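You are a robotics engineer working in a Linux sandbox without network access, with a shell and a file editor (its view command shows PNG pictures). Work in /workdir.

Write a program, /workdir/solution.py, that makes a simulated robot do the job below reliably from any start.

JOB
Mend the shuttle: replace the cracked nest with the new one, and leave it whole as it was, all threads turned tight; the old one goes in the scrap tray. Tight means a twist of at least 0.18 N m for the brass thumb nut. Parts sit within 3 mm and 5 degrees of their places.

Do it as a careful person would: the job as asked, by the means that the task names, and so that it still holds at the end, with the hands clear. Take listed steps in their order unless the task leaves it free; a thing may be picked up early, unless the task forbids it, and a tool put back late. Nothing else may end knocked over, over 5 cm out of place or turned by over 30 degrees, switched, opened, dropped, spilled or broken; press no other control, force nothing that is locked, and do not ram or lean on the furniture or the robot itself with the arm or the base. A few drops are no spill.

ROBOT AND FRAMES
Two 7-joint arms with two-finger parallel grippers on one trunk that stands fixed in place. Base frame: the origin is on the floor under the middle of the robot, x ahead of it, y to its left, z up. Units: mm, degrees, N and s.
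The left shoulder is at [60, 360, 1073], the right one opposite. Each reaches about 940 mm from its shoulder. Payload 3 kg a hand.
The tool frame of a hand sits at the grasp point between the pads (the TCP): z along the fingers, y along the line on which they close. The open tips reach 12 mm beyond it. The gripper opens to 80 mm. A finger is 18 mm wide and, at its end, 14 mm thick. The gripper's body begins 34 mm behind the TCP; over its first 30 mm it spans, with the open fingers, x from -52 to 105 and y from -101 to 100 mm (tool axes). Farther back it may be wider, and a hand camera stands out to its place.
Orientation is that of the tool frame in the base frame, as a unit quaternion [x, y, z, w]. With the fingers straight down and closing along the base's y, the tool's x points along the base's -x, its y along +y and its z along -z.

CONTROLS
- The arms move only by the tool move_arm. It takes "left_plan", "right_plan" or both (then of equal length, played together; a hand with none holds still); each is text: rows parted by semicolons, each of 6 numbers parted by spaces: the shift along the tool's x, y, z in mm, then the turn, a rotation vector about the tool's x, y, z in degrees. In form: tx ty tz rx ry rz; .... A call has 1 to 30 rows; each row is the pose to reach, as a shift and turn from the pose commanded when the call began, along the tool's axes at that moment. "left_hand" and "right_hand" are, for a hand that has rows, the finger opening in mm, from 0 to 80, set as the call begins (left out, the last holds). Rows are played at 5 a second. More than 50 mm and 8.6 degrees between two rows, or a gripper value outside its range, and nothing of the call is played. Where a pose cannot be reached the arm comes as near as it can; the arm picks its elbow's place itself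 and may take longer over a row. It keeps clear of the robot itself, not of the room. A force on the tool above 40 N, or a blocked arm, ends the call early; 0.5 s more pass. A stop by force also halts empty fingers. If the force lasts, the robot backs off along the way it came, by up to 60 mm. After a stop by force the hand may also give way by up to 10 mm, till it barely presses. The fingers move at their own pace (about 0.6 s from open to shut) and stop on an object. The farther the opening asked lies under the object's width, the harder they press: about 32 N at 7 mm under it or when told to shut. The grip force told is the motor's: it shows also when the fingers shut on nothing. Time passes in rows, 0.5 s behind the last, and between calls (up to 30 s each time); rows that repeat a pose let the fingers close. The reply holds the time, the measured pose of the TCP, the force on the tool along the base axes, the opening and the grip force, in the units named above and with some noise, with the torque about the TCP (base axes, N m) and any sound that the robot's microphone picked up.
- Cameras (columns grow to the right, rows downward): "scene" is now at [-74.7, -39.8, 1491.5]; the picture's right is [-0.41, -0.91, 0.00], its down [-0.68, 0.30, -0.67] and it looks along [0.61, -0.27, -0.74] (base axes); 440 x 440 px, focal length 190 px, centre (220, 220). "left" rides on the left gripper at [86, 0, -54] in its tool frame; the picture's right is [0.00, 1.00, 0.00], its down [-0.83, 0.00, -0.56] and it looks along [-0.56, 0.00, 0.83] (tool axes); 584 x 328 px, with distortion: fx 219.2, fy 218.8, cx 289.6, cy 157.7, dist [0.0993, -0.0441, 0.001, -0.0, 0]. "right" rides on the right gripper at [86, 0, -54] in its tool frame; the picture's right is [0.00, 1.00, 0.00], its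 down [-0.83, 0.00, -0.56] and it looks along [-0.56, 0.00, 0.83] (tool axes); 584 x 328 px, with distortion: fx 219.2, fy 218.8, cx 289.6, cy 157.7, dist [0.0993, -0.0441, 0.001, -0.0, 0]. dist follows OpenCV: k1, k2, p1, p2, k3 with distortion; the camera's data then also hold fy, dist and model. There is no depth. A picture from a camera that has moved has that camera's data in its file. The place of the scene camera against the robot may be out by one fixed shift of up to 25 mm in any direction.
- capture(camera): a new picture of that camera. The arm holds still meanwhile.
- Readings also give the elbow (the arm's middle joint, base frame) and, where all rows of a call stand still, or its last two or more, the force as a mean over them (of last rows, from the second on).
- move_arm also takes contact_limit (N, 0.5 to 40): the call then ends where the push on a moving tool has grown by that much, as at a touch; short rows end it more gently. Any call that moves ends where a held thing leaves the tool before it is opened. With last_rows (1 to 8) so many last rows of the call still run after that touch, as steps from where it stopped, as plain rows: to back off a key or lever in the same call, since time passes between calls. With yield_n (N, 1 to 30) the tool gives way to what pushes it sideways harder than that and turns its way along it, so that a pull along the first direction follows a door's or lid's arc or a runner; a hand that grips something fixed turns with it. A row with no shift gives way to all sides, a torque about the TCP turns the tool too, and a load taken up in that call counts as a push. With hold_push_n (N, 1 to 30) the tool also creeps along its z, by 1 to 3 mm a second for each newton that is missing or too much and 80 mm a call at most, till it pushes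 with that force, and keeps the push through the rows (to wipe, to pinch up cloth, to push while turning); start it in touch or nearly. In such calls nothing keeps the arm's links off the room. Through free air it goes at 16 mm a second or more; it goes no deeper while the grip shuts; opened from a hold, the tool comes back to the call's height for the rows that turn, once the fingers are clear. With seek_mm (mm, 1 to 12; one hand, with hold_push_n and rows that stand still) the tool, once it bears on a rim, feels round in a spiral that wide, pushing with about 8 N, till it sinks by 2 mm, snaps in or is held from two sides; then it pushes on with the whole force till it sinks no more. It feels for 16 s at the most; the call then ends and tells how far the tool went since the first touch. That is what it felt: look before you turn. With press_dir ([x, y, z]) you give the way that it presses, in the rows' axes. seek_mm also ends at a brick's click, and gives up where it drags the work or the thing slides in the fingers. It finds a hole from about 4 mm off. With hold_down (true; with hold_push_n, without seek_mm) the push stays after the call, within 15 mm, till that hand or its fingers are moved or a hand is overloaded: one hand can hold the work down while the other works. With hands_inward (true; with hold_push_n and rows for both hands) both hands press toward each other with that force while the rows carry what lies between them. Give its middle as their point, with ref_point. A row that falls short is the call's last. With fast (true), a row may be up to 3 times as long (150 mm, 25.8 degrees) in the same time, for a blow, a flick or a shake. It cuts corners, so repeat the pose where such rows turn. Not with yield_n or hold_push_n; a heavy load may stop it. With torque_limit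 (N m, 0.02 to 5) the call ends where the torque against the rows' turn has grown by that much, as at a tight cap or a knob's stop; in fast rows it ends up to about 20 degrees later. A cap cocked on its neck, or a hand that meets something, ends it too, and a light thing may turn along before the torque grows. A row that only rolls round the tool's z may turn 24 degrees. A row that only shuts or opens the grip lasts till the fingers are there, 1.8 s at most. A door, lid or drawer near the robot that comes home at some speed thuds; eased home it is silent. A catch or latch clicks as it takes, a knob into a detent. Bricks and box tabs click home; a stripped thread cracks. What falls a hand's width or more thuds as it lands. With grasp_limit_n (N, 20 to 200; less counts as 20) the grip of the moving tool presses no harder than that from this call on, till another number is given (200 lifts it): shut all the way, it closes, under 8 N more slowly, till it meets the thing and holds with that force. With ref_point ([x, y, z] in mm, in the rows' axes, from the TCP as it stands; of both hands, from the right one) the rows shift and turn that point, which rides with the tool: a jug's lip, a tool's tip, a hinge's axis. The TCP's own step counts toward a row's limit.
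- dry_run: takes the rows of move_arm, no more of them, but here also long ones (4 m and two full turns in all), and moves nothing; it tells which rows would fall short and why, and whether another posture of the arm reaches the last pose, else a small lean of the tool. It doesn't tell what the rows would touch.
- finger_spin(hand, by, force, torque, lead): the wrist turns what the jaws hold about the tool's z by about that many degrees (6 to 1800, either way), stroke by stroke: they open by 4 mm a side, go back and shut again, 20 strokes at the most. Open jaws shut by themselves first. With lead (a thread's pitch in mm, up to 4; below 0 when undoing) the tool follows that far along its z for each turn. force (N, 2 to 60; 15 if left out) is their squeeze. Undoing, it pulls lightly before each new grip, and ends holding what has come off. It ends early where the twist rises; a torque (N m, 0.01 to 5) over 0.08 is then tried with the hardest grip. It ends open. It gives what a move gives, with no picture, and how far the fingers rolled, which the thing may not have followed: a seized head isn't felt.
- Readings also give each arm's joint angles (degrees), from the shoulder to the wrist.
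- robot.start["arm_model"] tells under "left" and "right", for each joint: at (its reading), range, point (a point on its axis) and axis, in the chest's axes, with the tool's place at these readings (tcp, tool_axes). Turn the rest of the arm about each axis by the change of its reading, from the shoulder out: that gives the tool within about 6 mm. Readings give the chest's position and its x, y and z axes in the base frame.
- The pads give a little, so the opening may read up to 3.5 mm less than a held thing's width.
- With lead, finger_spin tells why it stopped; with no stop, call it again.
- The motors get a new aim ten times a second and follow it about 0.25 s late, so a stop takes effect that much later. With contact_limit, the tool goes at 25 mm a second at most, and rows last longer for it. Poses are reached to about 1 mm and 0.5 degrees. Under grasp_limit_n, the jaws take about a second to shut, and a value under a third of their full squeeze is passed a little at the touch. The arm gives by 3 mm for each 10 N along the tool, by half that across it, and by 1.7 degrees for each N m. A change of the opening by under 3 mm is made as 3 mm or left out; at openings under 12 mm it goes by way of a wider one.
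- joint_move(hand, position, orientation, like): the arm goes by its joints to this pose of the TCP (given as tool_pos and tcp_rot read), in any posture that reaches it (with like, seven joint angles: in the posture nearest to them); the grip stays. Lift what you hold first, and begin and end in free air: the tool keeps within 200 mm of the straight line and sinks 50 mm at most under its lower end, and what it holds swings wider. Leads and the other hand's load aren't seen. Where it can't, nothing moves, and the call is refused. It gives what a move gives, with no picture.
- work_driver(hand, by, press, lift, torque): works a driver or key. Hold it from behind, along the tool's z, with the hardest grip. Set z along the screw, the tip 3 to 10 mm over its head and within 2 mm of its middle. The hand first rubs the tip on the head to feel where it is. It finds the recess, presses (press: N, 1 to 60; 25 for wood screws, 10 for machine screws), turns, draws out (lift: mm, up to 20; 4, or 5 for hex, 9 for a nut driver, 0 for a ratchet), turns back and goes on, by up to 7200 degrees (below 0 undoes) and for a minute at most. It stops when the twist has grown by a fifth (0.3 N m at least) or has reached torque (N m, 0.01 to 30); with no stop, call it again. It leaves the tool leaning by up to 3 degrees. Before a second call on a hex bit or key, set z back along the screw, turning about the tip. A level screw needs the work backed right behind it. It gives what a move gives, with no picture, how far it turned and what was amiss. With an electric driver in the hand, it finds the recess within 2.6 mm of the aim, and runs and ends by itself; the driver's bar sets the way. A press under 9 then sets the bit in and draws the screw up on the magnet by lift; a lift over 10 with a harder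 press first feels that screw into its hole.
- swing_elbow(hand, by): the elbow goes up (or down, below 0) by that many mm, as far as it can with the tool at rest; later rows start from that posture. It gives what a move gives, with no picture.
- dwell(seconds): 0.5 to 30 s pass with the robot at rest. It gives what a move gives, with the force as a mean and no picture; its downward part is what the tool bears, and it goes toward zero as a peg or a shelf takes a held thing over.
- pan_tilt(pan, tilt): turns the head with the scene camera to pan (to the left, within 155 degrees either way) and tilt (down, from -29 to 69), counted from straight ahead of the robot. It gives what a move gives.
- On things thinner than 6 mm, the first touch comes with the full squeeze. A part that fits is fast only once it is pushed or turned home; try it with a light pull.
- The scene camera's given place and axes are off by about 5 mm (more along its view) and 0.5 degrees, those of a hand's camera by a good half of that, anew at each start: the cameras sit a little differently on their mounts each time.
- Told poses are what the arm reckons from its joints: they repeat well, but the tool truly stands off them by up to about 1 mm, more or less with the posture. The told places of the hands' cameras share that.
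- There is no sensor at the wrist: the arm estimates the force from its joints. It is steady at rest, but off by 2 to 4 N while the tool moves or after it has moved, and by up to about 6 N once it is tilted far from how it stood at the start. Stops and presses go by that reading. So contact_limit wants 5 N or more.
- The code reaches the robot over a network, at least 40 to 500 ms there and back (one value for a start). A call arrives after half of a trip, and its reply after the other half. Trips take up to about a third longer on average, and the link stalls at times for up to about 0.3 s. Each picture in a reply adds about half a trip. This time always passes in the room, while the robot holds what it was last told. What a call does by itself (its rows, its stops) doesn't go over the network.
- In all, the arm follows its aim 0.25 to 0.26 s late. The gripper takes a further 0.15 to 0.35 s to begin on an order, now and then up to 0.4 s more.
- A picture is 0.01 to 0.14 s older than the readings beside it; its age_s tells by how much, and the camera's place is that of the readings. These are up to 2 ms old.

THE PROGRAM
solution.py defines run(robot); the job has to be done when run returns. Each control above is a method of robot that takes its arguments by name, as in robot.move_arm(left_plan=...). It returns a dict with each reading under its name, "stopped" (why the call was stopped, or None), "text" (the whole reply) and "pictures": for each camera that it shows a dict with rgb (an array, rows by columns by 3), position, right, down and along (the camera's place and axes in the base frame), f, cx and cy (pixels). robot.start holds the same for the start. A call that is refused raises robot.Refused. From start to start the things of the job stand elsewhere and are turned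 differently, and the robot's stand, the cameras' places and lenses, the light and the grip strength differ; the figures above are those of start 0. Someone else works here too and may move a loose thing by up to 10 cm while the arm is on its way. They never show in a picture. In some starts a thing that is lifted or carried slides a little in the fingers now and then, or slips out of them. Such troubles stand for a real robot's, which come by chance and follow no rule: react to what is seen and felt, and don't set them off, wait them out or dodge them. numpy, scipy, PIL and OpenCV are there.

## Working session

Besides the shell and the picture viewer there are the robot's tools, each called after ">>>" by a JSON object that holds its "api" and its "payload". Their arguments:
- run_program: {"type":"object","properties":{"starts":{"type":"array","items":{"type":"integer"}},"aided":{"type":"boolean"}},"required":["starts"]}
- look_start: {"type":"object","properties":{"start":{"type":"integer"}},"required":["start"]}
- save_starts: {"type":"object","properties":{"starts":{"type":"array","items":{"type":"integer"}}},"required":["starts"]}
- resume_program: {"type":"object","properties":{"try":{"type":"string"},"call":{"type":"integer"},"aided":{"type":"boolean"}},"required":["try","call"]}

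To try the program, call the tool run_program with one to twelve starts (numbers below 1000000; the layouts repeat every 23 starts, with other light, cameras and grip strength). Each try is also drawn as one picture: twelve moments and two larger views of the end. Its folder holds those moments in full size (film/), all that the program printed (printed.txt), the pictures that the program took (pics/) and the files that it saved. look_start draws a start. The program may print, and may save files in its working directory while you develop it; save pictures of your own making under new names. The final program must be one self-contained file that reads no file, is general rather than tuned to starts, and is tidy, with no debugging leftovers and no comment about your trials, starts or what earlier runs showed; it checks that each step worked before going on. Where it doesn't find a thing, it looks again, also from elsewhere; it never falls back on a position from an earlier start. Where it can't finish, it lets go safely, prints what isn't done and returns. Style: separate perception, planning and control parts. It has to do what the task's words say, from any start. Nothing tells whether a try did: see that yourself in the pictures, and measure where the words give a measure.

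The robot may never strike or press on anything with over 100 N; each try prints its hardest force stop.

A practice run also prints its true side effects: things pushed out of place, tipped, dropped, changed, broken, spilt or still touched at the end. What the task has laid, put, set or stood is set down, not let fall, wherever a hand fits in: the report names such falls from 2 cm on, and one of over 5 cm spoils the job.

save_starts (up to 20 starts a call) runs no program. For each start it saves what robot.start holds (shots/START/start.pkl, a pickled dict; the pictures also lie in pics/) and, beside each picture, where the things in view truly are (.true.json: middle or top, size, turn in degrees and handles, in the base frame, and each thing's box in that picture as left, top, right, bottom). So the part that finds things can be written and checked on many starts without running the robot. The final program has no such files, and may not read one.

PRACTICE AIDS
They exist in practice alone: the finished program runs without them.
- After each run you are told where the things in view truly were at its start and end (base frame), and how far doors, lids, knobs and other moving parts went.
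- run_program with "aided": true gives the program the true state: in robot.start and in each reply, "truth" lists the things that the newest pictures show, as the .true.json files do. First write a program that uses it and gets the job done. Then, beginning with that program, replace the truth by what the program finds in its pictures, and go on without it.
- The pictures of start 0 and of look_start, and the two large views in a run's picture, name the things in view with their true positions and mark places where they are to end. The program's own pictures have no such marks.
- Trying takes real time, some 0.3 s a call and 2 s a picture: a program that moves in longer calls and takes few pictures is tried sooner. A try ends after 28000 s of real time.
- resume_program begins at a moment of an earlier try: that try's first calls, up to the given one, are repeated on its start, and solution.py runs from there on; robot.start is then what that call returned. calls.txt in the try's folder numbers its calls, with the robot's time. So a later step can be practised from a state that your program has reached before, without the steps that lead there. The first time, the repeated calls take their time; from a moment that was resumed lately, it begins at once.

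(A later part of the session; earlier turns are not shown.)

```bash
cd /workdir && cat dev/src/20_shapes* dev/src/30_view*
```

```text
# =============================================================================
# What is known beforehand: the shapes of the hand and of the parts
# =============================================================================

# The hand, in the tool's frame. A finger's own y starts at its pad.
CAMERA_SEAT = shift(86.4, 0, -54.2) @ turn('y', -34.2) @ turn('z', 90)
FINGER = Shape([Solid.box((-9, 9), (-1, 14), (-6, 12)),
                Solid([(x, y, z) for x in (-10, 10) for y, z in ((6, -6), (15, -6), (14, -24), (25, -24))]),
                Solid.box((-11, 11), (8, 26), (-36, -22))])
FINGER_MARKS = Shape([Solid.box((-1, 1), (15, 17), (-36, -34))],
                     [[(8.9, 1.5, 9.5), (8.9, 12.5, 9.5)], [(8.9, 9.3, -5), (8.9, 9.3, 9)],
                      [(8.9, 14.2, -5), (8.9, 14.2, 9)], [(7.5, 7.9, -5.9), (-7.5, 7.9, -5.9)],
                      [(-8.9, 1, -5.3), (-8.9, 6.5, -5.3)]], spacing=1.6)
PALM = Shape([Solid([(side * x, y, z) for side in (-1, 1) for y in (-101, 101)
                     for x, z in ((19, -34), (27, -55), (32, -125))]),
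              Solid.box((-53, -25), (-18, 18), (-85, -44)),
              Solid([(x, y, z) for y in (-17, 17) for x, z in ((97, -46), (115, -70), (92, -87), (30, -97), (74, -60))]),
              Solid.drum(47, (-290, -105)),
              Solid.drum(24, (-160, -110), -50, -50)])
OPEN = 80.0

# Colours as ranges of hue and a least strength, with the blue mat as the reference.
MAT_CHROMA = np.array([-0.48, -0.30])
HUES = {'blue': (190, 235, 0.27), 'green': (130, 185, 0.22), 'olive': (80, 130, 0.12),
        'brass': (62, 115, 0.45), 'orange': (5, 75, 0.25)}
MAT_RIM = 14.0

# The thumb nut, from the middle of its head; the collar is below.
NUT = Shape([Solid.drum(13.5, (-5.6, 5.8)), Solid.drum(9.1, (-11.7, -5))],
            [ring(13.2, 6.1), ring(4.0, 5.7), ring(13.1, -5.7), ring(9.1, -11.7), ring(3.9, -11.7)])
NUT_DROP, NUT_WIDTH = 12.0, 27.0
PITCH, THREAD = 1.25, 6.5    # how far it travels on its stud in one turn, and in all

# The nest, from its middle: two stud holes, and a pocket on top.
STUDS = (-38.0, 38.0)
NEST = Shape([Solid.box((-52, 52), (-20, 20), (-11.8, 11.8))],
             [oblong((-51.7, 51.7), (-19.9, 19.9), z) for z in (-11.8, 11.7)]
             + [[(x, y, -11), (x, y, 11)] for x in (-51.7, 51.7) for y in (-19.9, 19.9)]
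             + [oblong((-12.9, 12.9), (-7.9, 7.9), 11.7)]
             + [ring(4.6, z, x, count=10) for x in STUDS for z in (-11.8, 11.7)])
NEST_DROP, NEST_WIDTH = 12.0, 40.0
IN_POCKET = list(itertools.product((-8, 0, 8), (-4, 0, 4), [NEST_DROP]))
ROUND_POCKET = list(itertools.product((-21, -8, 8, 21), (-14, 14), [NEST_DROP]))

# The tray, from the middle of its underside.
TRAY_FLOOR, TRAY_INSIDE = 4.0, np.array([77.0, 52.0])
TRAY = Shape([Solid.box((-75, 75), (-50, 50), (0, TRAY_FLOOR))]
             + [Solid([(x, side * y, z) for x in (-73, 73) for y, z in ((49, 1), (52, 1), (52, 40), (54.5, 40))])
                for side in (-1, 1)]
             + [Solid([(side * x, y, z) for y in (-48, 48) for x, z in ((74, 1), (77, 1), (77, 40), (79.5, 40))])
                for side in (-1, 1)],
             [[(-68, side * 54.3, 39.6), (68, side * 54.3, 39.6)] for side in (-1, 1)]
             + [[(side * 79.3, -43, 39.6), (side * 79.3, 43, 39.6)] for side in (-1, 1)])

# The shuttle, from the bench under the middle of its nest; x points to its end wall and handle.
PLATE_TOP, STUD_TOP = 12.0, 45.0
SHUTTLE = Shape([Solid.box((-79, 100), (-51, 51), (0, PLATE_TOP - 0.2)),
                 Solid.box((100, 105), (-63, 63), (0, 58)),
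                 Solid.box((104, 146), (-48, 48), (22, 36))]
                + [Solid.drum(4, (PLATE_TOP - 1, STUD_TOP), x) for x in STUDS],
                [[(100, 51.3, 12), (-79.3, 51.3, 12), (-79.3, -51.3, 12), (100, -51.3, 12)],
                 [(100, -62.9, 58), (100, 62.9, 58)]]
                + [ring(4.6, 13.6, x, y, 10) for x in (-68, 84) for y in (-40, 40)])
NEST_SEAT = shift(z=PLATE_TOP + NEST_DROP)
NUT_SEATS = [shift(x, 0, PLATE_TOP + 2 * NEST_DROP + NUT_DROP) for x in STUDS]

FLOORS = np.array([0, TRAY_FLOOR, PLATE_TOP, 2 * NEST_DROP, PLATE_TOP + 2 * NEST_DROP, STUD_TOP])


class Kind:
    """A kind of loose part: its shape and colour, the ways it can lie on a level top, and the yaws to try."""

    def __init__(self, shape, colour, rests, yaws, guesses=2):
        self.shape, self.colour, self.yaws, self.guesses = shape, colour, yaws, guesses
        self.rests = [shift(z=-Thing(shape, rest).lowest()) @ rest for rest in rests]


NEST_RESTS = [turn('x', tilt) for tilt in (0, 180, 90, -90)] + [turn('y', 90), turn('y', 90) @ turn('x', 180)]
NUT_KIND = Kind(NUT, 'brass', [turn('x', tilt) for tilt in (0, 180, 90, 54)], range(0, 360, 30), 3)
NEW_KIND = Kind(NEST, 'green', NEST_RESTS, range(0, 180, 15))
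OLD_KIND = Kind(NEST, 'olive', NEST_RESTS, range(0, 180, 15))
TRAY_KIND = Kind(TRAY, 'orange', [np.eye(4)], range(0, 180, 15), 6)
NUTS = ('first nut', 'second nut')
KINDS = {'tray': TRAY_KIND, 'old nest': OLD_KIND, 'new nest': NEW_KIND, **dict.fromkeys(NUTS, NUT_KIND)}
SEATS = {'old nest': NEST_SEAT, 'new nest': NEST_SEAT, **dict(zip(NUTS, NUT_SEATS))}
AS_FOUND = {name: Thing(KINDS[name].shape, SEATS[name]) for name in ('old nest', *NUTS)}


def fingers_at(opening, shape=FINGER):
    """Both fingers in the tool's frame."""
    return [Thing(shape, np.diag([1.0, side, 1.0, 1.0]) @ shift(y=opening / 2)) for side in (1, -1)]


# =============================================================================
# Perception: pictures and model fitting
# =============================================================================

class Camera:
    """What is learnt about the hand camera: its true seat on the hand, and its colour cast."""

    def __init__(self):
        self.error = np.zeros(6)
        self.cast = None

    def seat(self, error=None):
        return CAMERA_SEAT @ nudge(self.error if error is None else error)


class View:
    """One picture of the hand camera, straightened; `cover` is what the hand itself puts in front of it."""

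    def __init__(self, picture, tool, opening, camera):
        self.tool, self.opening, self.camera = tool, opening, camera
        self.focal = np.array([picture['f'], picture.get('fy', picture['f'])], float)
        self.centre = np.array([picture['cx'], picture['cy']], float)
        lens = np.array([[self.focal[0], 0, self.centre[0]], [0, self.focal[1], self.centre[1]], [0, 0, 1]])
        rgb = np.asarray(picture['rgb'], np.float32)
        self.height, self.width = rgb.shape[:2]
        u, v = cv2.initUndistortRectifyMap(lens, np.asarray(picture.get('dist', np.zeros(5)), float),
                                           None, lens, (self.width, self.height), cv2.CV_32FC1)
        self.rgb = cv2.remap(rgb, u, v, cv2.INTER_CUBIC, borderMode=cv2.BORDER_REPLICATE).clip(0, 255)
        self.framed = (u > 1) & (u < self.width - 2) & (v > 1) & (v < self.height - 2)
        self.smooth = cv2.GaussianBlur(self.rgb, (0, 0), 0.6)
        self.colours = self._sort_colours()
        self.cover = [finger.moved(tool) for finger in fingers_at(opening)]

    def _sort_colours(self):
        """Masks of the colours that matter, by hue, with the blue mat as the reference for white."""
        level = np.log(self.smooth + 4)
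        chroma = np.dstack([level[..., 0] - level[..., 1], level[..., 1] - level[..., 2]])
        if self.camera.cast is None:
            blue = (chroma[..., 0] < -0.12) & (chroma.sum(2) < -0.25) & (chroma[..., 1] < 0.05)
            blue &= self.smooth[..., 1] > 40
            if blue.mean() > 0.04:
                self.camera.cast = np.median(chroma[blue], axis=0) - MAT_CHROMA
        if self.camera.cast is not None:
            chroma = chroma - self.camera.cast
        hue = np.degrees(np.arctan2(chroma[..., 1], chroma[..., 0])) % 360
        strength = np.hypot(chroma[..., 0], chroma[..., 1])
        masks = {name: (hue > low) & (hue < high) & (strength > least) & self.framed
                 for name, (low, high, least) in HUES.items()}
        blues = self.smooth[..., 2]
        masks['mat'] = masks['blue'] & (blues > 0.62 * np.median(blues[masks['blue']] if masks['blue'].any() else 0))
        masks['glare'] = (self.smooth > 0.9 * self.smooth.max((0, 1)))[..., :2].all(2)
        return masks

    def eye(self, error=None):
        """The camera's pose in the base frame."""
        return self.tool @ self.camera.seat(error)

    def project(self, points, eye=None):
        local = carry(inverse(self.eye() if eye is None else eye), points)
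        return local[..., :2] / np.maximum(local[..., 2:], 1.0) * self.focal + self.centre

    def rays(self, pixels):
        """The directions, in the base frame, in which pixels look."""
        local = np.c_[(np.reshape(pixels, (-1, 2)) - self.centre) / self.focal, np.ones(np.size(pixels) // 2)]
        return local @ self.eye()[:3, :3].T

    def onto_level(self, pixels, z):
        """Where the rays through pixels meet a level plane; those that do not are left out."""
        origin, rays = self.eye()[:3, 3], self.rays(pixels)
        rays = rays[rays[:, 2] < -0.1]
        return origin + rays * (z - origin[2]) / rays[:, 2:]

    def look_up(self, mask, pixels):
        """A mask's values at the pixels; False outside the picture."""
        u, v = np.round(pixels.clip(-1, 9999)).astype(int).T
        inside = (u >= 0) & (u < self.width) & (v >= 0) & (v < self.height)
        return inside & mask[v.clip(0, self.height - 1), u.clip(0, self.width - 1)]

    def showing(self, points, hiders):
        """The pixels of those of the points that are in sight."""
        eye, pixels = self.eye()[:3, 3], self.project(points)
        seen = self.look_up(self.framed, pixels)
        for hider in self.cover + hiders:
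            seen &= ~hider.hides(eye, points)
        return pixels[seen]

    def patch(self, things):
        """The window of the picture in which the things lie, and the mask of them in it."""
        eye, hulls = self.eye(), []
        for thing in things:
            for solid in thing.shape.solids:
                corners = carry(thing.pose, solid.corners)
                if ((corners - eye[:3, 3]) @ eye[:3, 2]).min() > 5:
                    pixels = np.round(self.project(corners, eye).clip(-4000, 4000) * 8).astype(np.int32)
                    hulls.append(cv2.convexHull(pixels)[:, 0])
        every = np.vstack(hulls or [np.zeros((1, 2), np.int32)]) // 8
        size = np.array([self.width, self.height], np.int32)
        low = every.min(0).clip(0, size - 1)
        high = (every.max(0) + 2).clip(low + 1, size)
        mask = np.zeros((high - low)[::-1], np.uint8)
        for hull in hulls:
            cv2.fillConvexPoly(mask, (hull - 8 * low).astype(np.int32), 1, cv2.LINE_8, 3)
        return np.s_[low[1]:high[1], low[0]:high[0]], mask

    def outline(self, things, grow=0):
        """The mask of the pixels that the things cover."""
        whole = np.zeros((self.height, self.width), np.uint8)
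        window, mask = self.patch(things)
        whole[window] = mask
        return cv2.dilate(whole, np.ones((2 * grow + 1,) * 2, np.uint8)) > 0

    def trace(self, thing, eye, hiders, reach):
        """Search across the thing's visible lines for edges in the picture.

        Gives the numbers of the model points, the normals of their lines (shorter where
        they are very near), the pixels of the edges and how clear each edge is (0 to 1).
        """
        points = carry(thing.pose, thing.shape.points)
        pixels = self.project(points, eye)
        along = self.project(points + thing.shape.tangents @ thing.pose[:3, :3].T * 0.1, eye) - pixels
        seen = self.look_up(self.framed, pixels) & ~thing.grazed(eye[:3, 3], points)
        for hider in [thing, *hiders]:
            seen &= ~hider.hides(eye[:3, 3], points)
        index = np.flatnonzero(seen)
        if not len(index):
            return index, np.zeros((0, 2)), np.zeros((0, 2)), np.zeros(0)
        pixels, along = pixels[index], along[index]
        along /= np.linalg.norm(along, axis=1, keepdims=True) + 1e-9
        normals = along[:, ::-1] * [-1, 1]

        steps = np.arange(-np.ceil(2 * reach) - 2, np.ceil(2 * reach) + 3) / 2
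        profile = 0
        for side in (-1, 0, 1):
            grid = (pixels + side * along)[:, None] + steps[:, None] * normals[:, None]
            profile = profile + cv2.remap(self.smooth, grid.astype(np.float32), None, cv2.INTER_LINEAR) / 3
        rise = np.linalg.norm(profile[:, 2:] - profile[:, :-2], axis=2)
        middle, steps = rise[:, 1:-1], steps[2:-2]
        peaks = (middle >= rise[:, :-2]) & (middle > rise[:, 2:])
        best = (np.sqrt(middle) * peaks * np.exp(-(steps / reach) ** 2)).argmax(1)
        rows = np.arange(len(index))
        before, peak, after = (rise[rows, best + k] for k in range(3))
        offset = steps[best] + 0.25 * (after - before) / np.maximum(2 * peak - before - after, 1e-6)
        contrast = peak / (np.linalg.norm(profile[rows, best + 2], axis=1) + 40)
        clear = np.clip((contrast - 0.015) / 0.05, 0, 1) * peaks[rows, best]
        edges = pixels + np.clip(offset, -reach - 1, reach + 1)[:, None] * normals
        return index, normals * np.minimum(carry(inverse(eye), points[index])[:, 2:] / 80, 1), edges, clear


def fit_edges(model, start, spread, reaches=(4.0, 3.0, 2.0, 1.5)):
    """Adjust parameters till the model's lines lie on edges in the pictures.

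    model(parameters) lists (view, camera pose, thing, things that may hide it);
    spread tells how far each parameter may be from its start. Gives the
    parameters and the share of the visible model points that found their edge.
    """
    start, spread = np.asarray(start, float), np.asarray(spread, float)
    now, share = start.copy(), 0.0
    for reach in reaches:
        traces = [view.trace(thing, eye, hiders, reach) for view, eye, thing, hiders in model(now)]
        clear = np.concatenate([trace[3] for trace in traces])
        if len(clear) < 8:
            return start, 0.0

        def misses(parameters):
            return np.concatenate([
                ((view.project(carry(thing.pose, thing.shape.points[index]), eye) - edges) * normals).sum(1)
                for (view, eye, thing, _), (index, normals, edges, _) in zip(model(parameters), traces)])

        miss = misses(now)
        slopes = np.array([(misses(now + 0.01 * step) - miss) / 0.01 for step in np.diag(spread)]).T
        for scale in (0.6 * reach, 0.4 * reach, 0.3 * reach):
            weighted = slopes.T * clear / (1 + (miss / scale) ** 2)
            step = -np.linalg.solve(weighted @ slopes + np.eye(len(now)), weighted @ miss + (now - start) / spread)
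            now, miss = now + step * spread, miss + slopes @ step
        share = float(np.mean(np.sqrt(clear) * np.exp(-(miss / 1.0) ** 2)))
    return now, share


def blobs(mask, least, most=8):
    """The middles of the largest patches of a mask."""
    closed = cv2.morphologyEx(mask.astype(np.uint8), cv2.MORPH_CLOSE, np.ones((3, 3), np.uint8))
    _, _, stats, middles = cv2.connectedComponentsWithStats(closed)
    areas = stats[1:, cv2.CC_STAT_AREA]
    return [middles[1 + i] for i in np.argsort(-areas)[:most] if areas[i] >= least]
```

```bash
cd /workdir && cat dev/src/40_find* dev/src/45_room*
```

```text
# =============================================================================
# Perception: finding the shuttle and the loose parts
# =============================================================================

def finger_model(views, error):
    return [(view, view.eye(error), finger.moved(view.tool), [])
            for view in views for finger in fingers_at(view.opening, FINGER_MARKS)]


def seat_camera(views, camera):
    """Find where the camera truly sits on the hand, from the open fingers in its pictures."""
    def error(p):
        return np.r_[p[:3], 0, 0, p[3]]

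    fits = [fit_edges(lambda p: finger_model(views, error(p)), [x, y, z, 0], [3, 3, 4, 0.3], (5, 3, 2))
            for x in (-2.5, 0, 2.5) for y in (-2.5, 0, 2.5) for z in (-5, -1, 3)]
    camera.error = error(max(fits, key=lambda fit: fit[1])[0])


def shuttle_model(views, pose, seated, error=None, hiders=()):
    """The shuttle and the parts seated on it (things in its frame), for fit_edges."""
    parts = [Thing(SHUTTLE, pose)] + [part.moved(pose) for part in seated]
    return [(view, view.eye(error), part, [*view.cover, *hiders, *(other for other in parts if other is not part)])
            for view in views for part in parts]


def slid(pose, change):
    """A pose shifted along the base's axes and turned about its own vertical."""
    return shift(*change[:3]) @ pose @ turn('z', change[3])


def fit_shuttle(views, pose, seated, hiders=(), spread=(1.0, 1.0, 0.7, 0.3), reaches=(3.0, 2.0, 1.5)):
    change, share = fit_edges(lambda p: shuttle_model(views, slid(pose, p), seated, None, hiders),
                              np.zeros(4), spread, reaches)
    return slid(pose, change), share


def fit_shuttle_and_camera(views, pose, seated, camera):
    """Refine the shuttle's pose and the camera's seat together."""
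    fit, share = fit_edges(
        lambda p: shuttle_model(views, slid(pose, p[6:]), seated, p[:6]) + finger_model(views, p[:6]),
        np.r_[camera.error, np.zeros(4)], [2, 2, 2, 0.3, 0.3, 0.3, 4, 4, 4, 2], (4.0, 3.0, 2.0, 1.5, 1.5))
    camera.error = fit[:6]
    return slid(pose, fit[6:]), share


def brass_points(views):
    """Places where brass-coloured patches of two views meet."""
    points = []
    for one, other in itertools.combinations(views, 2):
        a, b = one.eye()[:3, 3], other.eye()[:3, 3]
        for u, v in itertools.product(*(view.rays(blobs(view.colours['brass'], 25, 14)) for view in (one, other))):
            s, t = np.linalg.lstsq(np.c_[u, -v], b - a, rcond=None)[0]
            if 80 < min(s, t) and max(s, t) < 900 and np.linalg.norm(a + s * u - b - t * v) < 7:
                points.append((a + s * u + b + t * v) / 2)
    return points


def find_shuttle(views, seated):
    """The shuttle's pose, from two level brass nuts on an olive nest; None if the views do not show it."""
    def olive(pose):
        top = carry(pose @ NEST_SEAT, list(itertools.product((-20, -8, 8, 20), (-14, 14), [NEST_DROP])))
        return sum(view.look_up(view.colours['olive'], view.project(top)).sum() for view in views)

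    guesses = [shift(*(a + b) / 2) @ turn('z', heading(b - a)) @ shift(z=-NUT_SEATS[0][2, 3] - 2)
               for a, b in itertools.combinations(brass_points(views), 2)
               if abs(np.linalg.norm(b - a) - np.ptp(STUDS)) < 8 and abs(a[2] - b[2]) < 10]
    fits = [fit_shuttle(views, guess @ turn('z', end), seated, (), (5, 5, 8, 4), (5.0, 4.0, 3.0, 2.0, 1.5))
            for guess in sorted(guesses, key=olive, reverse=True)[:3] for end in (0, 180)]
    pose, share = max(fits, key=lambda fit: fit[1], default=(None, 0))
    return pose if share > 0.45 else None


Sighting = collections.namedtuple('Sighting', 'thing grade')
SURE, LIKELY, POSSIBLE = 0.8, 0.66, 0.45


def best_of(sightings):
    return max(sightings, key=lambda sighting: sighting.grade, default=Sighting(None, 0.0))


class Search:
    """Looks for a part in some views, by its colour and its edges, among other things that are known."""

    def __init__(self, kind, views, others, room):
        self.kind, self.views, self.others, self.room = kind, views, others, room
        alike = [other for other in others if kind.shape is NUT and other.shape is NUT]
        self.votes = []
        for view in views:
            blind = ~view.framed | view.outline(view.cover + alike, 1)
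            known, mat = view.outline(others, 1), view.colours['mat']
            shine = view.colours['glare'] & ~mat & (kind.colour == 'brass')
            self.votes.append(np.select([blind, view.colours[kind.colour], known, shine, mat],
                                        [0.0, 1.0, -0.1, 0.1, -1.0], -0.3).astype(np.float32))

    def tally(self, pose):
        """How well the part's colour fills its outline at this pose."""
        patches = [view.patch([Thing(self.kind.shape, pose)]) for view in self.views]
        return sum((votes[window] * mask).sum() for votes, (window, mask) in zip(self.votes, patches))

    def visible(self, thing, view):
        """Pixels in which the view should show the part, and how much of it is in sight."""
        pixels = view.showing(carry(thing.pose, thing.shape.core), self.others)
        return pixels, len(pixels) / len(thing.shape.core)

    def climb(self, pose, axes, steps=(8.0, 4.0, 2.0, 1.0)):
        """Shift and turn the part till its colour fills it best; axes are rows of a shift and a turn."""
        best = self.tally(pose)
        for step in steps:
            for _ in range(8):
                poses = [self.changed(pose, sign * step * axis) for axis in axes for sign in (-1, 1)]
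                tallies = [self.tally(other) for other in poses]
                if max(tallies) <= best + 1:
                    break
                pose, best = poses[int(np.argmax(tallies))], max(tallies)
        return pose

    @staticmethod
    def changed(pose, change):
        return shift(*pose[:3, 3]) @ nudge(change) @ shift(*-pose[:3, 3]) @ pose

    def settle(self, pose, axes, spread):
        """Fit the part's edges from this pose, and grade the result from 0 to 1."""
        def placed(p):
            return Thing(self.kind.shape, self.changed(pose, p @ axes))

        fit, share = fit_edges(lambda p: [(view, view.eye(), placed(p), view.cover + self.others)
                                          for view in self.views], np.zeros(len(axes)), spread)
        thing = placed(fit)
        return Sighting(thing, np.sqrt(share * self.colour_grade(thing)))

    def colour_grade(self, thing):
        """High where the views show the part's colour at its place."""
        own = np.concatenate([view.look_up(votes > 0, self.visible(thing, view)[0])
                              for view, votes in zip(self.views, self.votes)])
        return min(own.mean() / 0.7, 1.0) if len(own) > 0.2 * len(thing.shape.core) else 0.0

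    def in_sight(self, thing):
        return max(self.visible(thing, view)[1] for view in self.views)

    def refine(self, pose, free=False):
        """The best sighting near a pose: with the part lying as it does, or free to tilt and rise."""
        axes = np.diag([1.0, 1, 1, 2, 2, 2])
        fitted, spread = (axes, [3, 3, 3, 4, 4, 4]) if free else (axes[[0, 1, 2, 5]], [3, 3, 0.7, 2])
        starts = [pose]
        climbed = self.climb(pose, axes if free else axes[[0, 1, 5]])
        if distance(climbed, pose) < 6 or self.in_sight(Thing(self.kind.shape, climbed)) > 0.6:
            starts.append(climbed)
        thing, grade = best_of(self.settle(start, fitted, spread) for start in starts)
        return Sighting(thing.moved(shift(z=0 if free else pose[2, 3] - thing.at[2])), grade)

    def faced(self, nest):
        """A nest with its pocket on the face that shows a dark one; the outline does not tell top from bottom."""
        def shades(points):
            return np.concatenate([view.smooth.sum(2)[v, u] for view in self.views
                                   for u, v in [view.showing(points, [nest, *self.others]).round().astype(int).T]])

        for pose, other in itertools.permutations([nest.pose, nest.pose @ turn('x', 180)]):
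            inside, outside = shades(carry(pose, IN_POCKET)), shades(carry(pose, ROUND_POCKET))
            if min(len(inside), len(outside)) > 5:
                return Thing(NEST, pose if np.percentile(inside, 25) < 0.6 * np.median(outside) else other)
        return nest

    def footings(self, pixel, height, free):
        """Where a part may stand whose middle, so high above its foot, shows at the pixel."""
        for level in self.room.bench + FLOORS:
            for x, y, _ in self.views[-1].onto_level(pixel, level + height):
                below, above = np.min([other.gap([[x, y, level - 2], [x, y, level + 2]]) for other in self.others], 0)
                if free or (level == self.room.bench or below < 0) and above > 0:
                    yield shift(x, y, level)

    def anywhere(self, free=False, near=None):
        """The best sighting, standing on something level or (free) on or against anything, maybe near a place."""
        shape, found = self.kind.shape, []
        for rest, pixel in itertools.product(self.kind.rests, blobs(self.votes[-1] == 1, 40)):
            places = [place for place in self.footings(pixel, 0.6 * Thing(shape, rest).highest(), free)
                      if self.room.bears(Thing(shape, place @ rest))
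                      and (near is None or np.linalg.norm(place[:2, 3] - near[:2]) < 70)]
            poses = [place @ turn('z', yaw) @ rest for place in places for yaw in self.kind.yaws]
            for pose in sorted(poses, key=self.tally)[-self.kind.guesses:]:
                if self.colour_grade(Thing(shape, pose)) > 0.45:
                    thing, grade = self.refine(pose, free)
                    thing = self.faced(thing) if shape is NEST else thing
                    if self.in_sight(thing) > 0.6:
                        found.append(Sighting(thing, grade * (1 if tilt_of(thing.pose) < 20 else 0.96)))
        return best_of(found)

    def in_hand(self, pose):
        """The sighting of a held part, which may have slid and turned between the pads."""
        tool = self.views[-1].tool
        x, y, z = tool[:3, :3].T
        axes = np.array([np.r_[x, 0, 0, 0], np.r_[z, 0, 0, 0], np.r_[0, 0, 0, 2 * y],
                         np.r_[y, 0, 0, 0], np.r_[0, 0, 0, 2 * x], np.r_[0, 0, 0, 2 * z]])
        square = shift(*y * ((tool[:3, 3] - pose[:3, 3]) @ y)) @ squared(pose, y)
        slid = [self.changed(square, np.array(change) @ axes[:3])
                for change in itertools.product(range(-9, 10, 3), range(-3, 13, 3), range(-15, 16, 3))]
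        starts = [pose, square, self.climb(square, axes[:3], (4.0, 2.0, 1.0)), *sorted(slid, key=self.tally)[-16:]]
        fits = [self.settle(start, axes, [3, 3, 3, 0.3, 0.3, 0.3]) for start in starts]
        return max(fits, key=lambda fit: self.evidence(fit) * (1.1 if fit is fits[0] else 1))

    def evidence(self, sighting):
        """A good fit of many edges counts for more than a better one of a few."""
        edges = sum(len(view.trace(sighting.thing, view.eye(), view.cover, 1)[0]) for view in self.views)
        return (sighting.grade - POSSIBLE) * edges


# =============================================================================
# Perception: the free room over the bench
# =============================================================================

def mat_mask(view, things):
    """The large patches of bare mat in a view."""
    mat = view.colours['mat'] & ~view.outline(things + view.cover, 1)
    mat = cv2.morphologyEx(mat.astype(np.uint8), cv2.MORPH_OPEN, np.ones((3, 3), np.uint8))
    _, labels, stats, _ = cv2.connectedComponentsWithStats(mat)
    areas = np.r_[0, stats[1:, cv2.CC_STAT_AREA]]
    return (areas > max(0.03 * areas.max(), 300))[labels]


class Room:
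    """A map of what stands on the bench besides the known things.

    Wherever a view shows the mat, nothing is in the way of that ray. What stands
    behind the mat is taken to lean back no less than the instruction card, a wall
    rises at the mat's right edge, and all else that was not seen counts as taken.
    """

    CELL, CARD_SLOPE = 6.0, 2.75

    def __init__(self, views, things, centre):
        self.bench = centre[2]
        self.origin = centre - [330, 480, 0]
        self.grid = self.origin + self.CELL * np.moveaxis(np.indices((115, 160, 56)), 0, -1)
        self.wall = self._find_wall(views, things, centre)
        heights = self._carve(views, things)
        bare = ndimage.binary_closing(heights == 0, iterations=2)
        self.to_bare = ndimage.distance_transform_edt(~bare, self.CELL)
        self.to_bare[[0, -1], :] = self.to_bare[:, [0, -1]] = np.inf
        self.to_clutter = ndimage.distance_transform_edt(bare, self.CELL)

        x = self.grid[:, :, 0, 0]
        first, last = np.where(bare, x, np.inf).min(0), np.where(bare, x, -np.inf).max(0)
        heights = np.where(x > last, np.minimum(heights, self.CARD_SLOPE * (x - last)), heights)
        front = np.percentile(first[np.isfinite(first)], 50)
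        heights[bare | (x < front + self.CELL) | (self.wall_gap(self.grid[:, :, 0]) < MAT_RIM + 2 * self.CELL)] = 0
        self.heights = heights
        taken = self.grid[..., 2] - self.bench + self.CELL <= heights[..., None]
        self.gaps = (ndimage.distance_transform_edt(~taken, self.CELL) - self.CELL).astype(np.float32)

    def _find_wall(self, views, things, centre):
        """The wall's plane, from the longest edge of the mat's outline that faces right."""
        rim = np.vstack([view.onto_level(np.argwhere(mat_mask(view, things))[:, ::-1], self.bench) for view in views])
        rim = rim[np.abs(rim - centre).max(1) < 480, :2]
        hull = ConvexHull(rim)
        lengths = np.linalg.norm(np.diff(rim[hull.simplices], axis=1)[:, 0], axis=1)
        edge = hull.equations[np.argmax(lengths * (hull.equations[:, 1] < -0.8))]
        return np.r_[-edge[:2], 0, MAT_RIM - edge[2]]

    def _carve(self, views, things):
        """For each cell, the height from which the views show it to be free."""
        points = self.grid.reshape(-1, 3)
        free, hidden, foreign = np.zeros((3, len(points)), bool)
        for view in views:
            pixels = view.project(points)
            mat = mat_mask(view, things)
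            known = view.outline(things, 3) | view.outline(things, 14) & view.colours['blue']
            free |= view.look_up(mat, pixels)
            hidden |= view.look_up(known, pixels)
            foreign |= view.look_up(view.framed & ~mat & ~known & ~view.outline(view.cover, 4), pixels)
        free = (free | hidden & ~foreign).reshape(self.grid.shape[:3])
        return np.where(free.any(2), self.CELL * free.argmax(2), np.inf)

    def _read(self, table, points):
        cells = np.round((points - self.origin)[..., :table.ndim] / self.CELL).astype(int)
        return table[tuple(np.moveaxis(cells.clip(0, np.array(table.shape) - 1), -1, 0))]

    def wall_gap(self, points):
        return points @ self.wall[:3] + self.wall[3]

    def gap(self, points):
        """Distance of the points from the wall and from what stands on the bench."""
        return np.minimum(self._read(self.gaps, points), self.wall_gap(points))

    def bears(self, thing):
        """Whether a thing is over the mat, unlike a print on the card or the floor beyond the bench."""
        return np.median(self._read(self.to_bare, carry(thing.pose, thing.shape.corners))) < 20

    def bare_radius(self, points):
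        """How far the mat is bare round the points, known things aside."""
        return self._read(self.to_clutter, points)
```

```bash
cd /workdir && cat dev/src/50_scene* dev/src/70_arm*
```

```text
# =============================================================================
# Perception: keeping track of the parts
# =============================================================================

class Parts(dict):
    """The parts whose places are known, by name."""

    def __missing__(self, name):
        raise Trouble(f'the {name} is not where it was')


class Scene:
    """Where the shuttle and the parts are, kept up to date from the pictures."""

    def __init__(self):
        self.camera = Camera()
        self.shuttle = self.room = None
        self.parts = Parts()
        self.missing = {}               # the other parts, each with the place at which to begin looking
        self.mounted = set()            # the parts that sit on the studs
        self.held = self.hold = None    # the part in the hand, and its pose in the tool's frame

    def things(self, *without):
        return [self.shuttle] + [thing for name, thing in self.parts.items() if name not in without]

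    def seat(self, name):
        return self.shuttle.pose @ SEATS[name]

    def search(self, name, views):
        return Search(KINDS[name], views, self.things(name), self.room)

    def set_up(self, views, shuttle):
        """Make a first map from some views and the shuttle's rough pose."""
        pose, _ = fit_shuttle_and_camera(views, shuttle, AS_FOUND.values(), self.camera)
        self.shuttle = Thing(SHUTTLE, pose)
        self.parts = Parts({name: thing.moved(pose) for name, thing in AS_FOUND.items()})
        self.mounted = set(self.parts)
        self.missing = {name: self.shuttle.at for name in KINDS if name not in self.parts}
        self.map_room(views)
        for view in views:
            self.follow_loose(view)

    def map_room(self, views):
        self.room = Room(views, self.things(), self.shuttle.at)

    def observe(self, view):
        """Take in a new picture."""
        if self.held:
            thing, grade = self.search(self.held, [view]).in_hand(view.tool @ self.hold)
            if grade > LIKELY:
                self.hold = inverse(view.tool) @ thing.pose
            view.cover.append(Thing(thing.shape, view.tool @ self.hold))
        self.follow_shuttle(view)
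        self.follow_loose(view)

    def follow_shuttle(self, view):
        """From close by, fit the shuttle anew; this also takes out the arm's own error there."""
        if np.linalg.norm(view.tool[:2, 3] - self.shuttle.at[:2]) > 60 or distance(view.tool, self.shuttle.pose) > 140:
            return
        back = inverse(self.shuttle.pose)
        pose, share = fit_shuttle([view], self.shuttle.pose, [self.parts[name].moved(back) for name in self.mounted],
                                  [thing for name, thing in self.parts.items() if name not in self.mounted])
        if share > POSSIBLE:
            self.shuttle = Thing(SHUTTLE, pose)
            self.parts.update({name: self.parts[name].moved(pose @ back) for name in self.mounted})

    def follow_loose(self, view):
        """Check each loose part where it is thought to be, and look for the missing ones."""
        for name in KINDS:
            if name in self.mounted or name == self.held:
                continue
            search, known = self.search(name, [view]), self.parts.get(name)
            in_sight = search.visible(known, view)[1] if known else 0.0
            if known and (in_sight < 0.35 or distance(known.pose, view.eye()) > 450):
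                continue
            sighting = search.refine(known.pose) if known else best_of([])
            if sighting.grade < SURE:
                other = search.anywhere()
                if other.grade >= SURE and tilt_of(other.thing.pose) < 5:
                    sighting = other
            if sighting.grade > LIKELY:
                self.found(name, sighting.thing)
            elif in_sight > 0.6 and sighting.grade < POSSIBLE and np.linalg.norm((known.pose - view.eye())[:2, 3]) < 200:
                self.lose(name, known.at)

    def gauge(self, name, view):
        """How far a mounted part is above its seat; None if the view does not show it on the studs."""
        search, seat = self.search(name, [view]), self.seat(name)
        thing, grade = best_of(search.settle(above(seat, z), np.eye(6)[:3], [0.3, 0.3, 3]) for z in (0, 3, 6))
        if grade < POSSIBLE:
            return None
        height = thing.at[2] - seat[2, 3]
        self.parts[name] = Thing(thing.shape, above(seat, height if height > 1.5 else 0))
        return height

    def screw(self, name, degrees):
        """A nut on its stud was turned clockwise; gives the height at which that leaves it."""
        seat = self.seat(name)
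        height = np.clip(self.parts[name].at[2] - seat[2, 3] - PITCH * degrees / 360, 0, THREAD + 1)
        self.parts[name] = Thing(NUT, above(seat, height))
        return self.parts[name].at[2]

    def identify(self, name, views, place):
        """Find out from views of several sides how a part lies near a place; False if it is not there."""
        search = self.search(name, views)
        lying = search.anywhere(near=place)
        if lying.grade < SURE:
            leaning = search.anywhere(free=True, near=place)
            lying = leaning if leaning.grade > lying.grade + 0.03 else lying
        if lying.grade > LIKELY:
            self.found(name, lying.thing)
        return lying.grade > LIKELY

    def found(self, name, thing):
        self.parts[name] = thing
        self.missing.pop(name, None)

    def lose(self, name, place):
        self.parts.pop(name, None)
        self.mounted.discard(name)
        self.missing[name] = np.r_[place[:2], self.room.bench]
        if name == self.held:
            self.held = None

    def take(self, name, hold):
        del self.parts[name]
        self.mounted.discard(name)
        self.held, self.hold = name, hold

    def put(self, pose, mounted=False):
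        """The held part is let go at this pose."""
        name, self.held = self.held, None
        self.parts[name] = Thing(KINDS[name].shape, pose).settled()
        if mounted:
            self.mounted.add(name)

    def in_tray(self, name):
        if name not in self.parts or 'tray' not in self.parts:
            return False
        part = self.parts[name].moved(inverse(self.parts['tray'].pose))
        corners = carry(part.pose, part.shape.corners)
        return bool((np.abs(corners[:, :2]) < TRAY_INSIDE + 4).all()) and part.highest() < TRAY_FLOOR + NEST_WIDTH + 3

    def in_the_way(self, nut):
        """Whether a loose nut lies on something else or close to a nest."""
        part = self.parts[nut]
        nests = [thing for thing in self.parts.values() if thing.shape is NEST]
        return part.lowest() > self.room.bench + 3 or any(nest.gap(part.at) < 30 for nest in nests)


# =============================================================================
# Control: one arm
# =============================================================================

class Arm:
    """Moves an arm through poses in the base frame; `aim` is the pose that it was last told to hold."""

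    ROWS = 20

    def __init__(self, robot, side):
        self.robot, self.side, self.reply = robot, side, robot.start
        self.aim = self.pose
        self.camera_offsets = []

    def read(self, name):
        return np.array(self.reply[f'{self.side}_{name}'], float)

    @property
    def pose(self):
        return frame(self.read('tool_pos'), Rotation.from_quat(self.read('tcp_rot')).as_matrix().T)

    @property
    def yaw(self):
        return tool_angles(self.aim)[0]

    @property
    def width(self):
        return float(self.read('width'))

    def _call(self, control, **arguments):
        try:
            self.reply = getattr(self.robot, control)(**arguments)
        except self.robot.Refused as refusal:
            raise Trouble(f'{control} was refused: {refusal}') from refusal
        return self.reply['stopped']

    def _send(self, rows, opening, limits):
        """Play rows in one call, and work out where that leaves the aim; gives why the call stopped, if it did."""
        arguments = {f'{self.side}_plan': '; '.join(' '.join(f'{value:.3f}' for value in row) for row in rows)}
        if opening is not None:
            arguments[f'{self.side}_hand'] = float(opening)
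        told = self.aim @ nudge(rows[-1])
        stopped = self._call('move_arm', **arguments, **limits)
        miss = self._row(told, self.pose)
        if stopped or 'hold_push_n' in limits:
            self.aim = self.pose
            return stopped
        strayed = np.linalg.norm(miss[:3]) > 5 or np.linalg.norm(miss[3:]) > 4
        self.aim = self.pose if 'out of reach' in self.reply['text'] else told if strayed else told @ nudge(0.4 * miss)
        if strayed:
            raise Trouble('the arm fell short of its aim')
        return None

    @staticmethod
    def _row(start, pose):
        step = inverse(start) @ pose
        return np.r_[step[:3, 3], Rotation.from_matrix(step[:3, :3]).as_rotvec(degrees=True)]

    def play(self, poses, opening=None, **limits):
        """Move through the poses; gives why the arm stopped early, or None."""
        for first in range(0, len(poses), self.ROWS):
            stopped = self._send([self._row(self.aim, pose) for pose in poses[first:first + self.ROWS]],
                                 None if first else opening, limits)
            if stopped:
                return stopped
        return None

    def roll(self, degrees, pace=24.0, lead=0.0, opening=None, **limits):
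        """Roll about the tool's z, clockwise seen from behind, going forward by the lead for each turn."""
        count = max(1, int(np.ceil(abs(degrees) / pace)))
        angles = np.linspace(0, degrees, count + 1)[opening is None:]
        return self._send([np.array([0, 0, lead * angle / 360, 0, 0, angle]) for angle in angles], opening, limits)

    def set_fingers(self, opening):
        return self._send([np.zeros(6)], opening, {})

    def change_posture(self, joints):
        stopped = self._call('joint_move', hand=self.side, position=self.aim[:3, 3].tolist(),
                             orientation=Rotation.from_matrix(self.aim[:3, :3]).as_quat().tolist(), like=joints.tolist())
        if stopped:
            self.aim = self.pose
        return stopped

    def view(self, camera):
        picture = self.robot.capture(camera=self.side)['pictures'][self.side]
        tool = frame(picture['position'], [picture[axis] for axis in ('right', 'down', 'along')]) @ inverse(CAMERA_SEAT)
        self.camera_offsets.append(self.pose[:3, 3] - tool[:3, 3])
        return View(picture, shift(*np.mean(self.camera_offsets, axis=0)) @ tool, self.width, camera)
```

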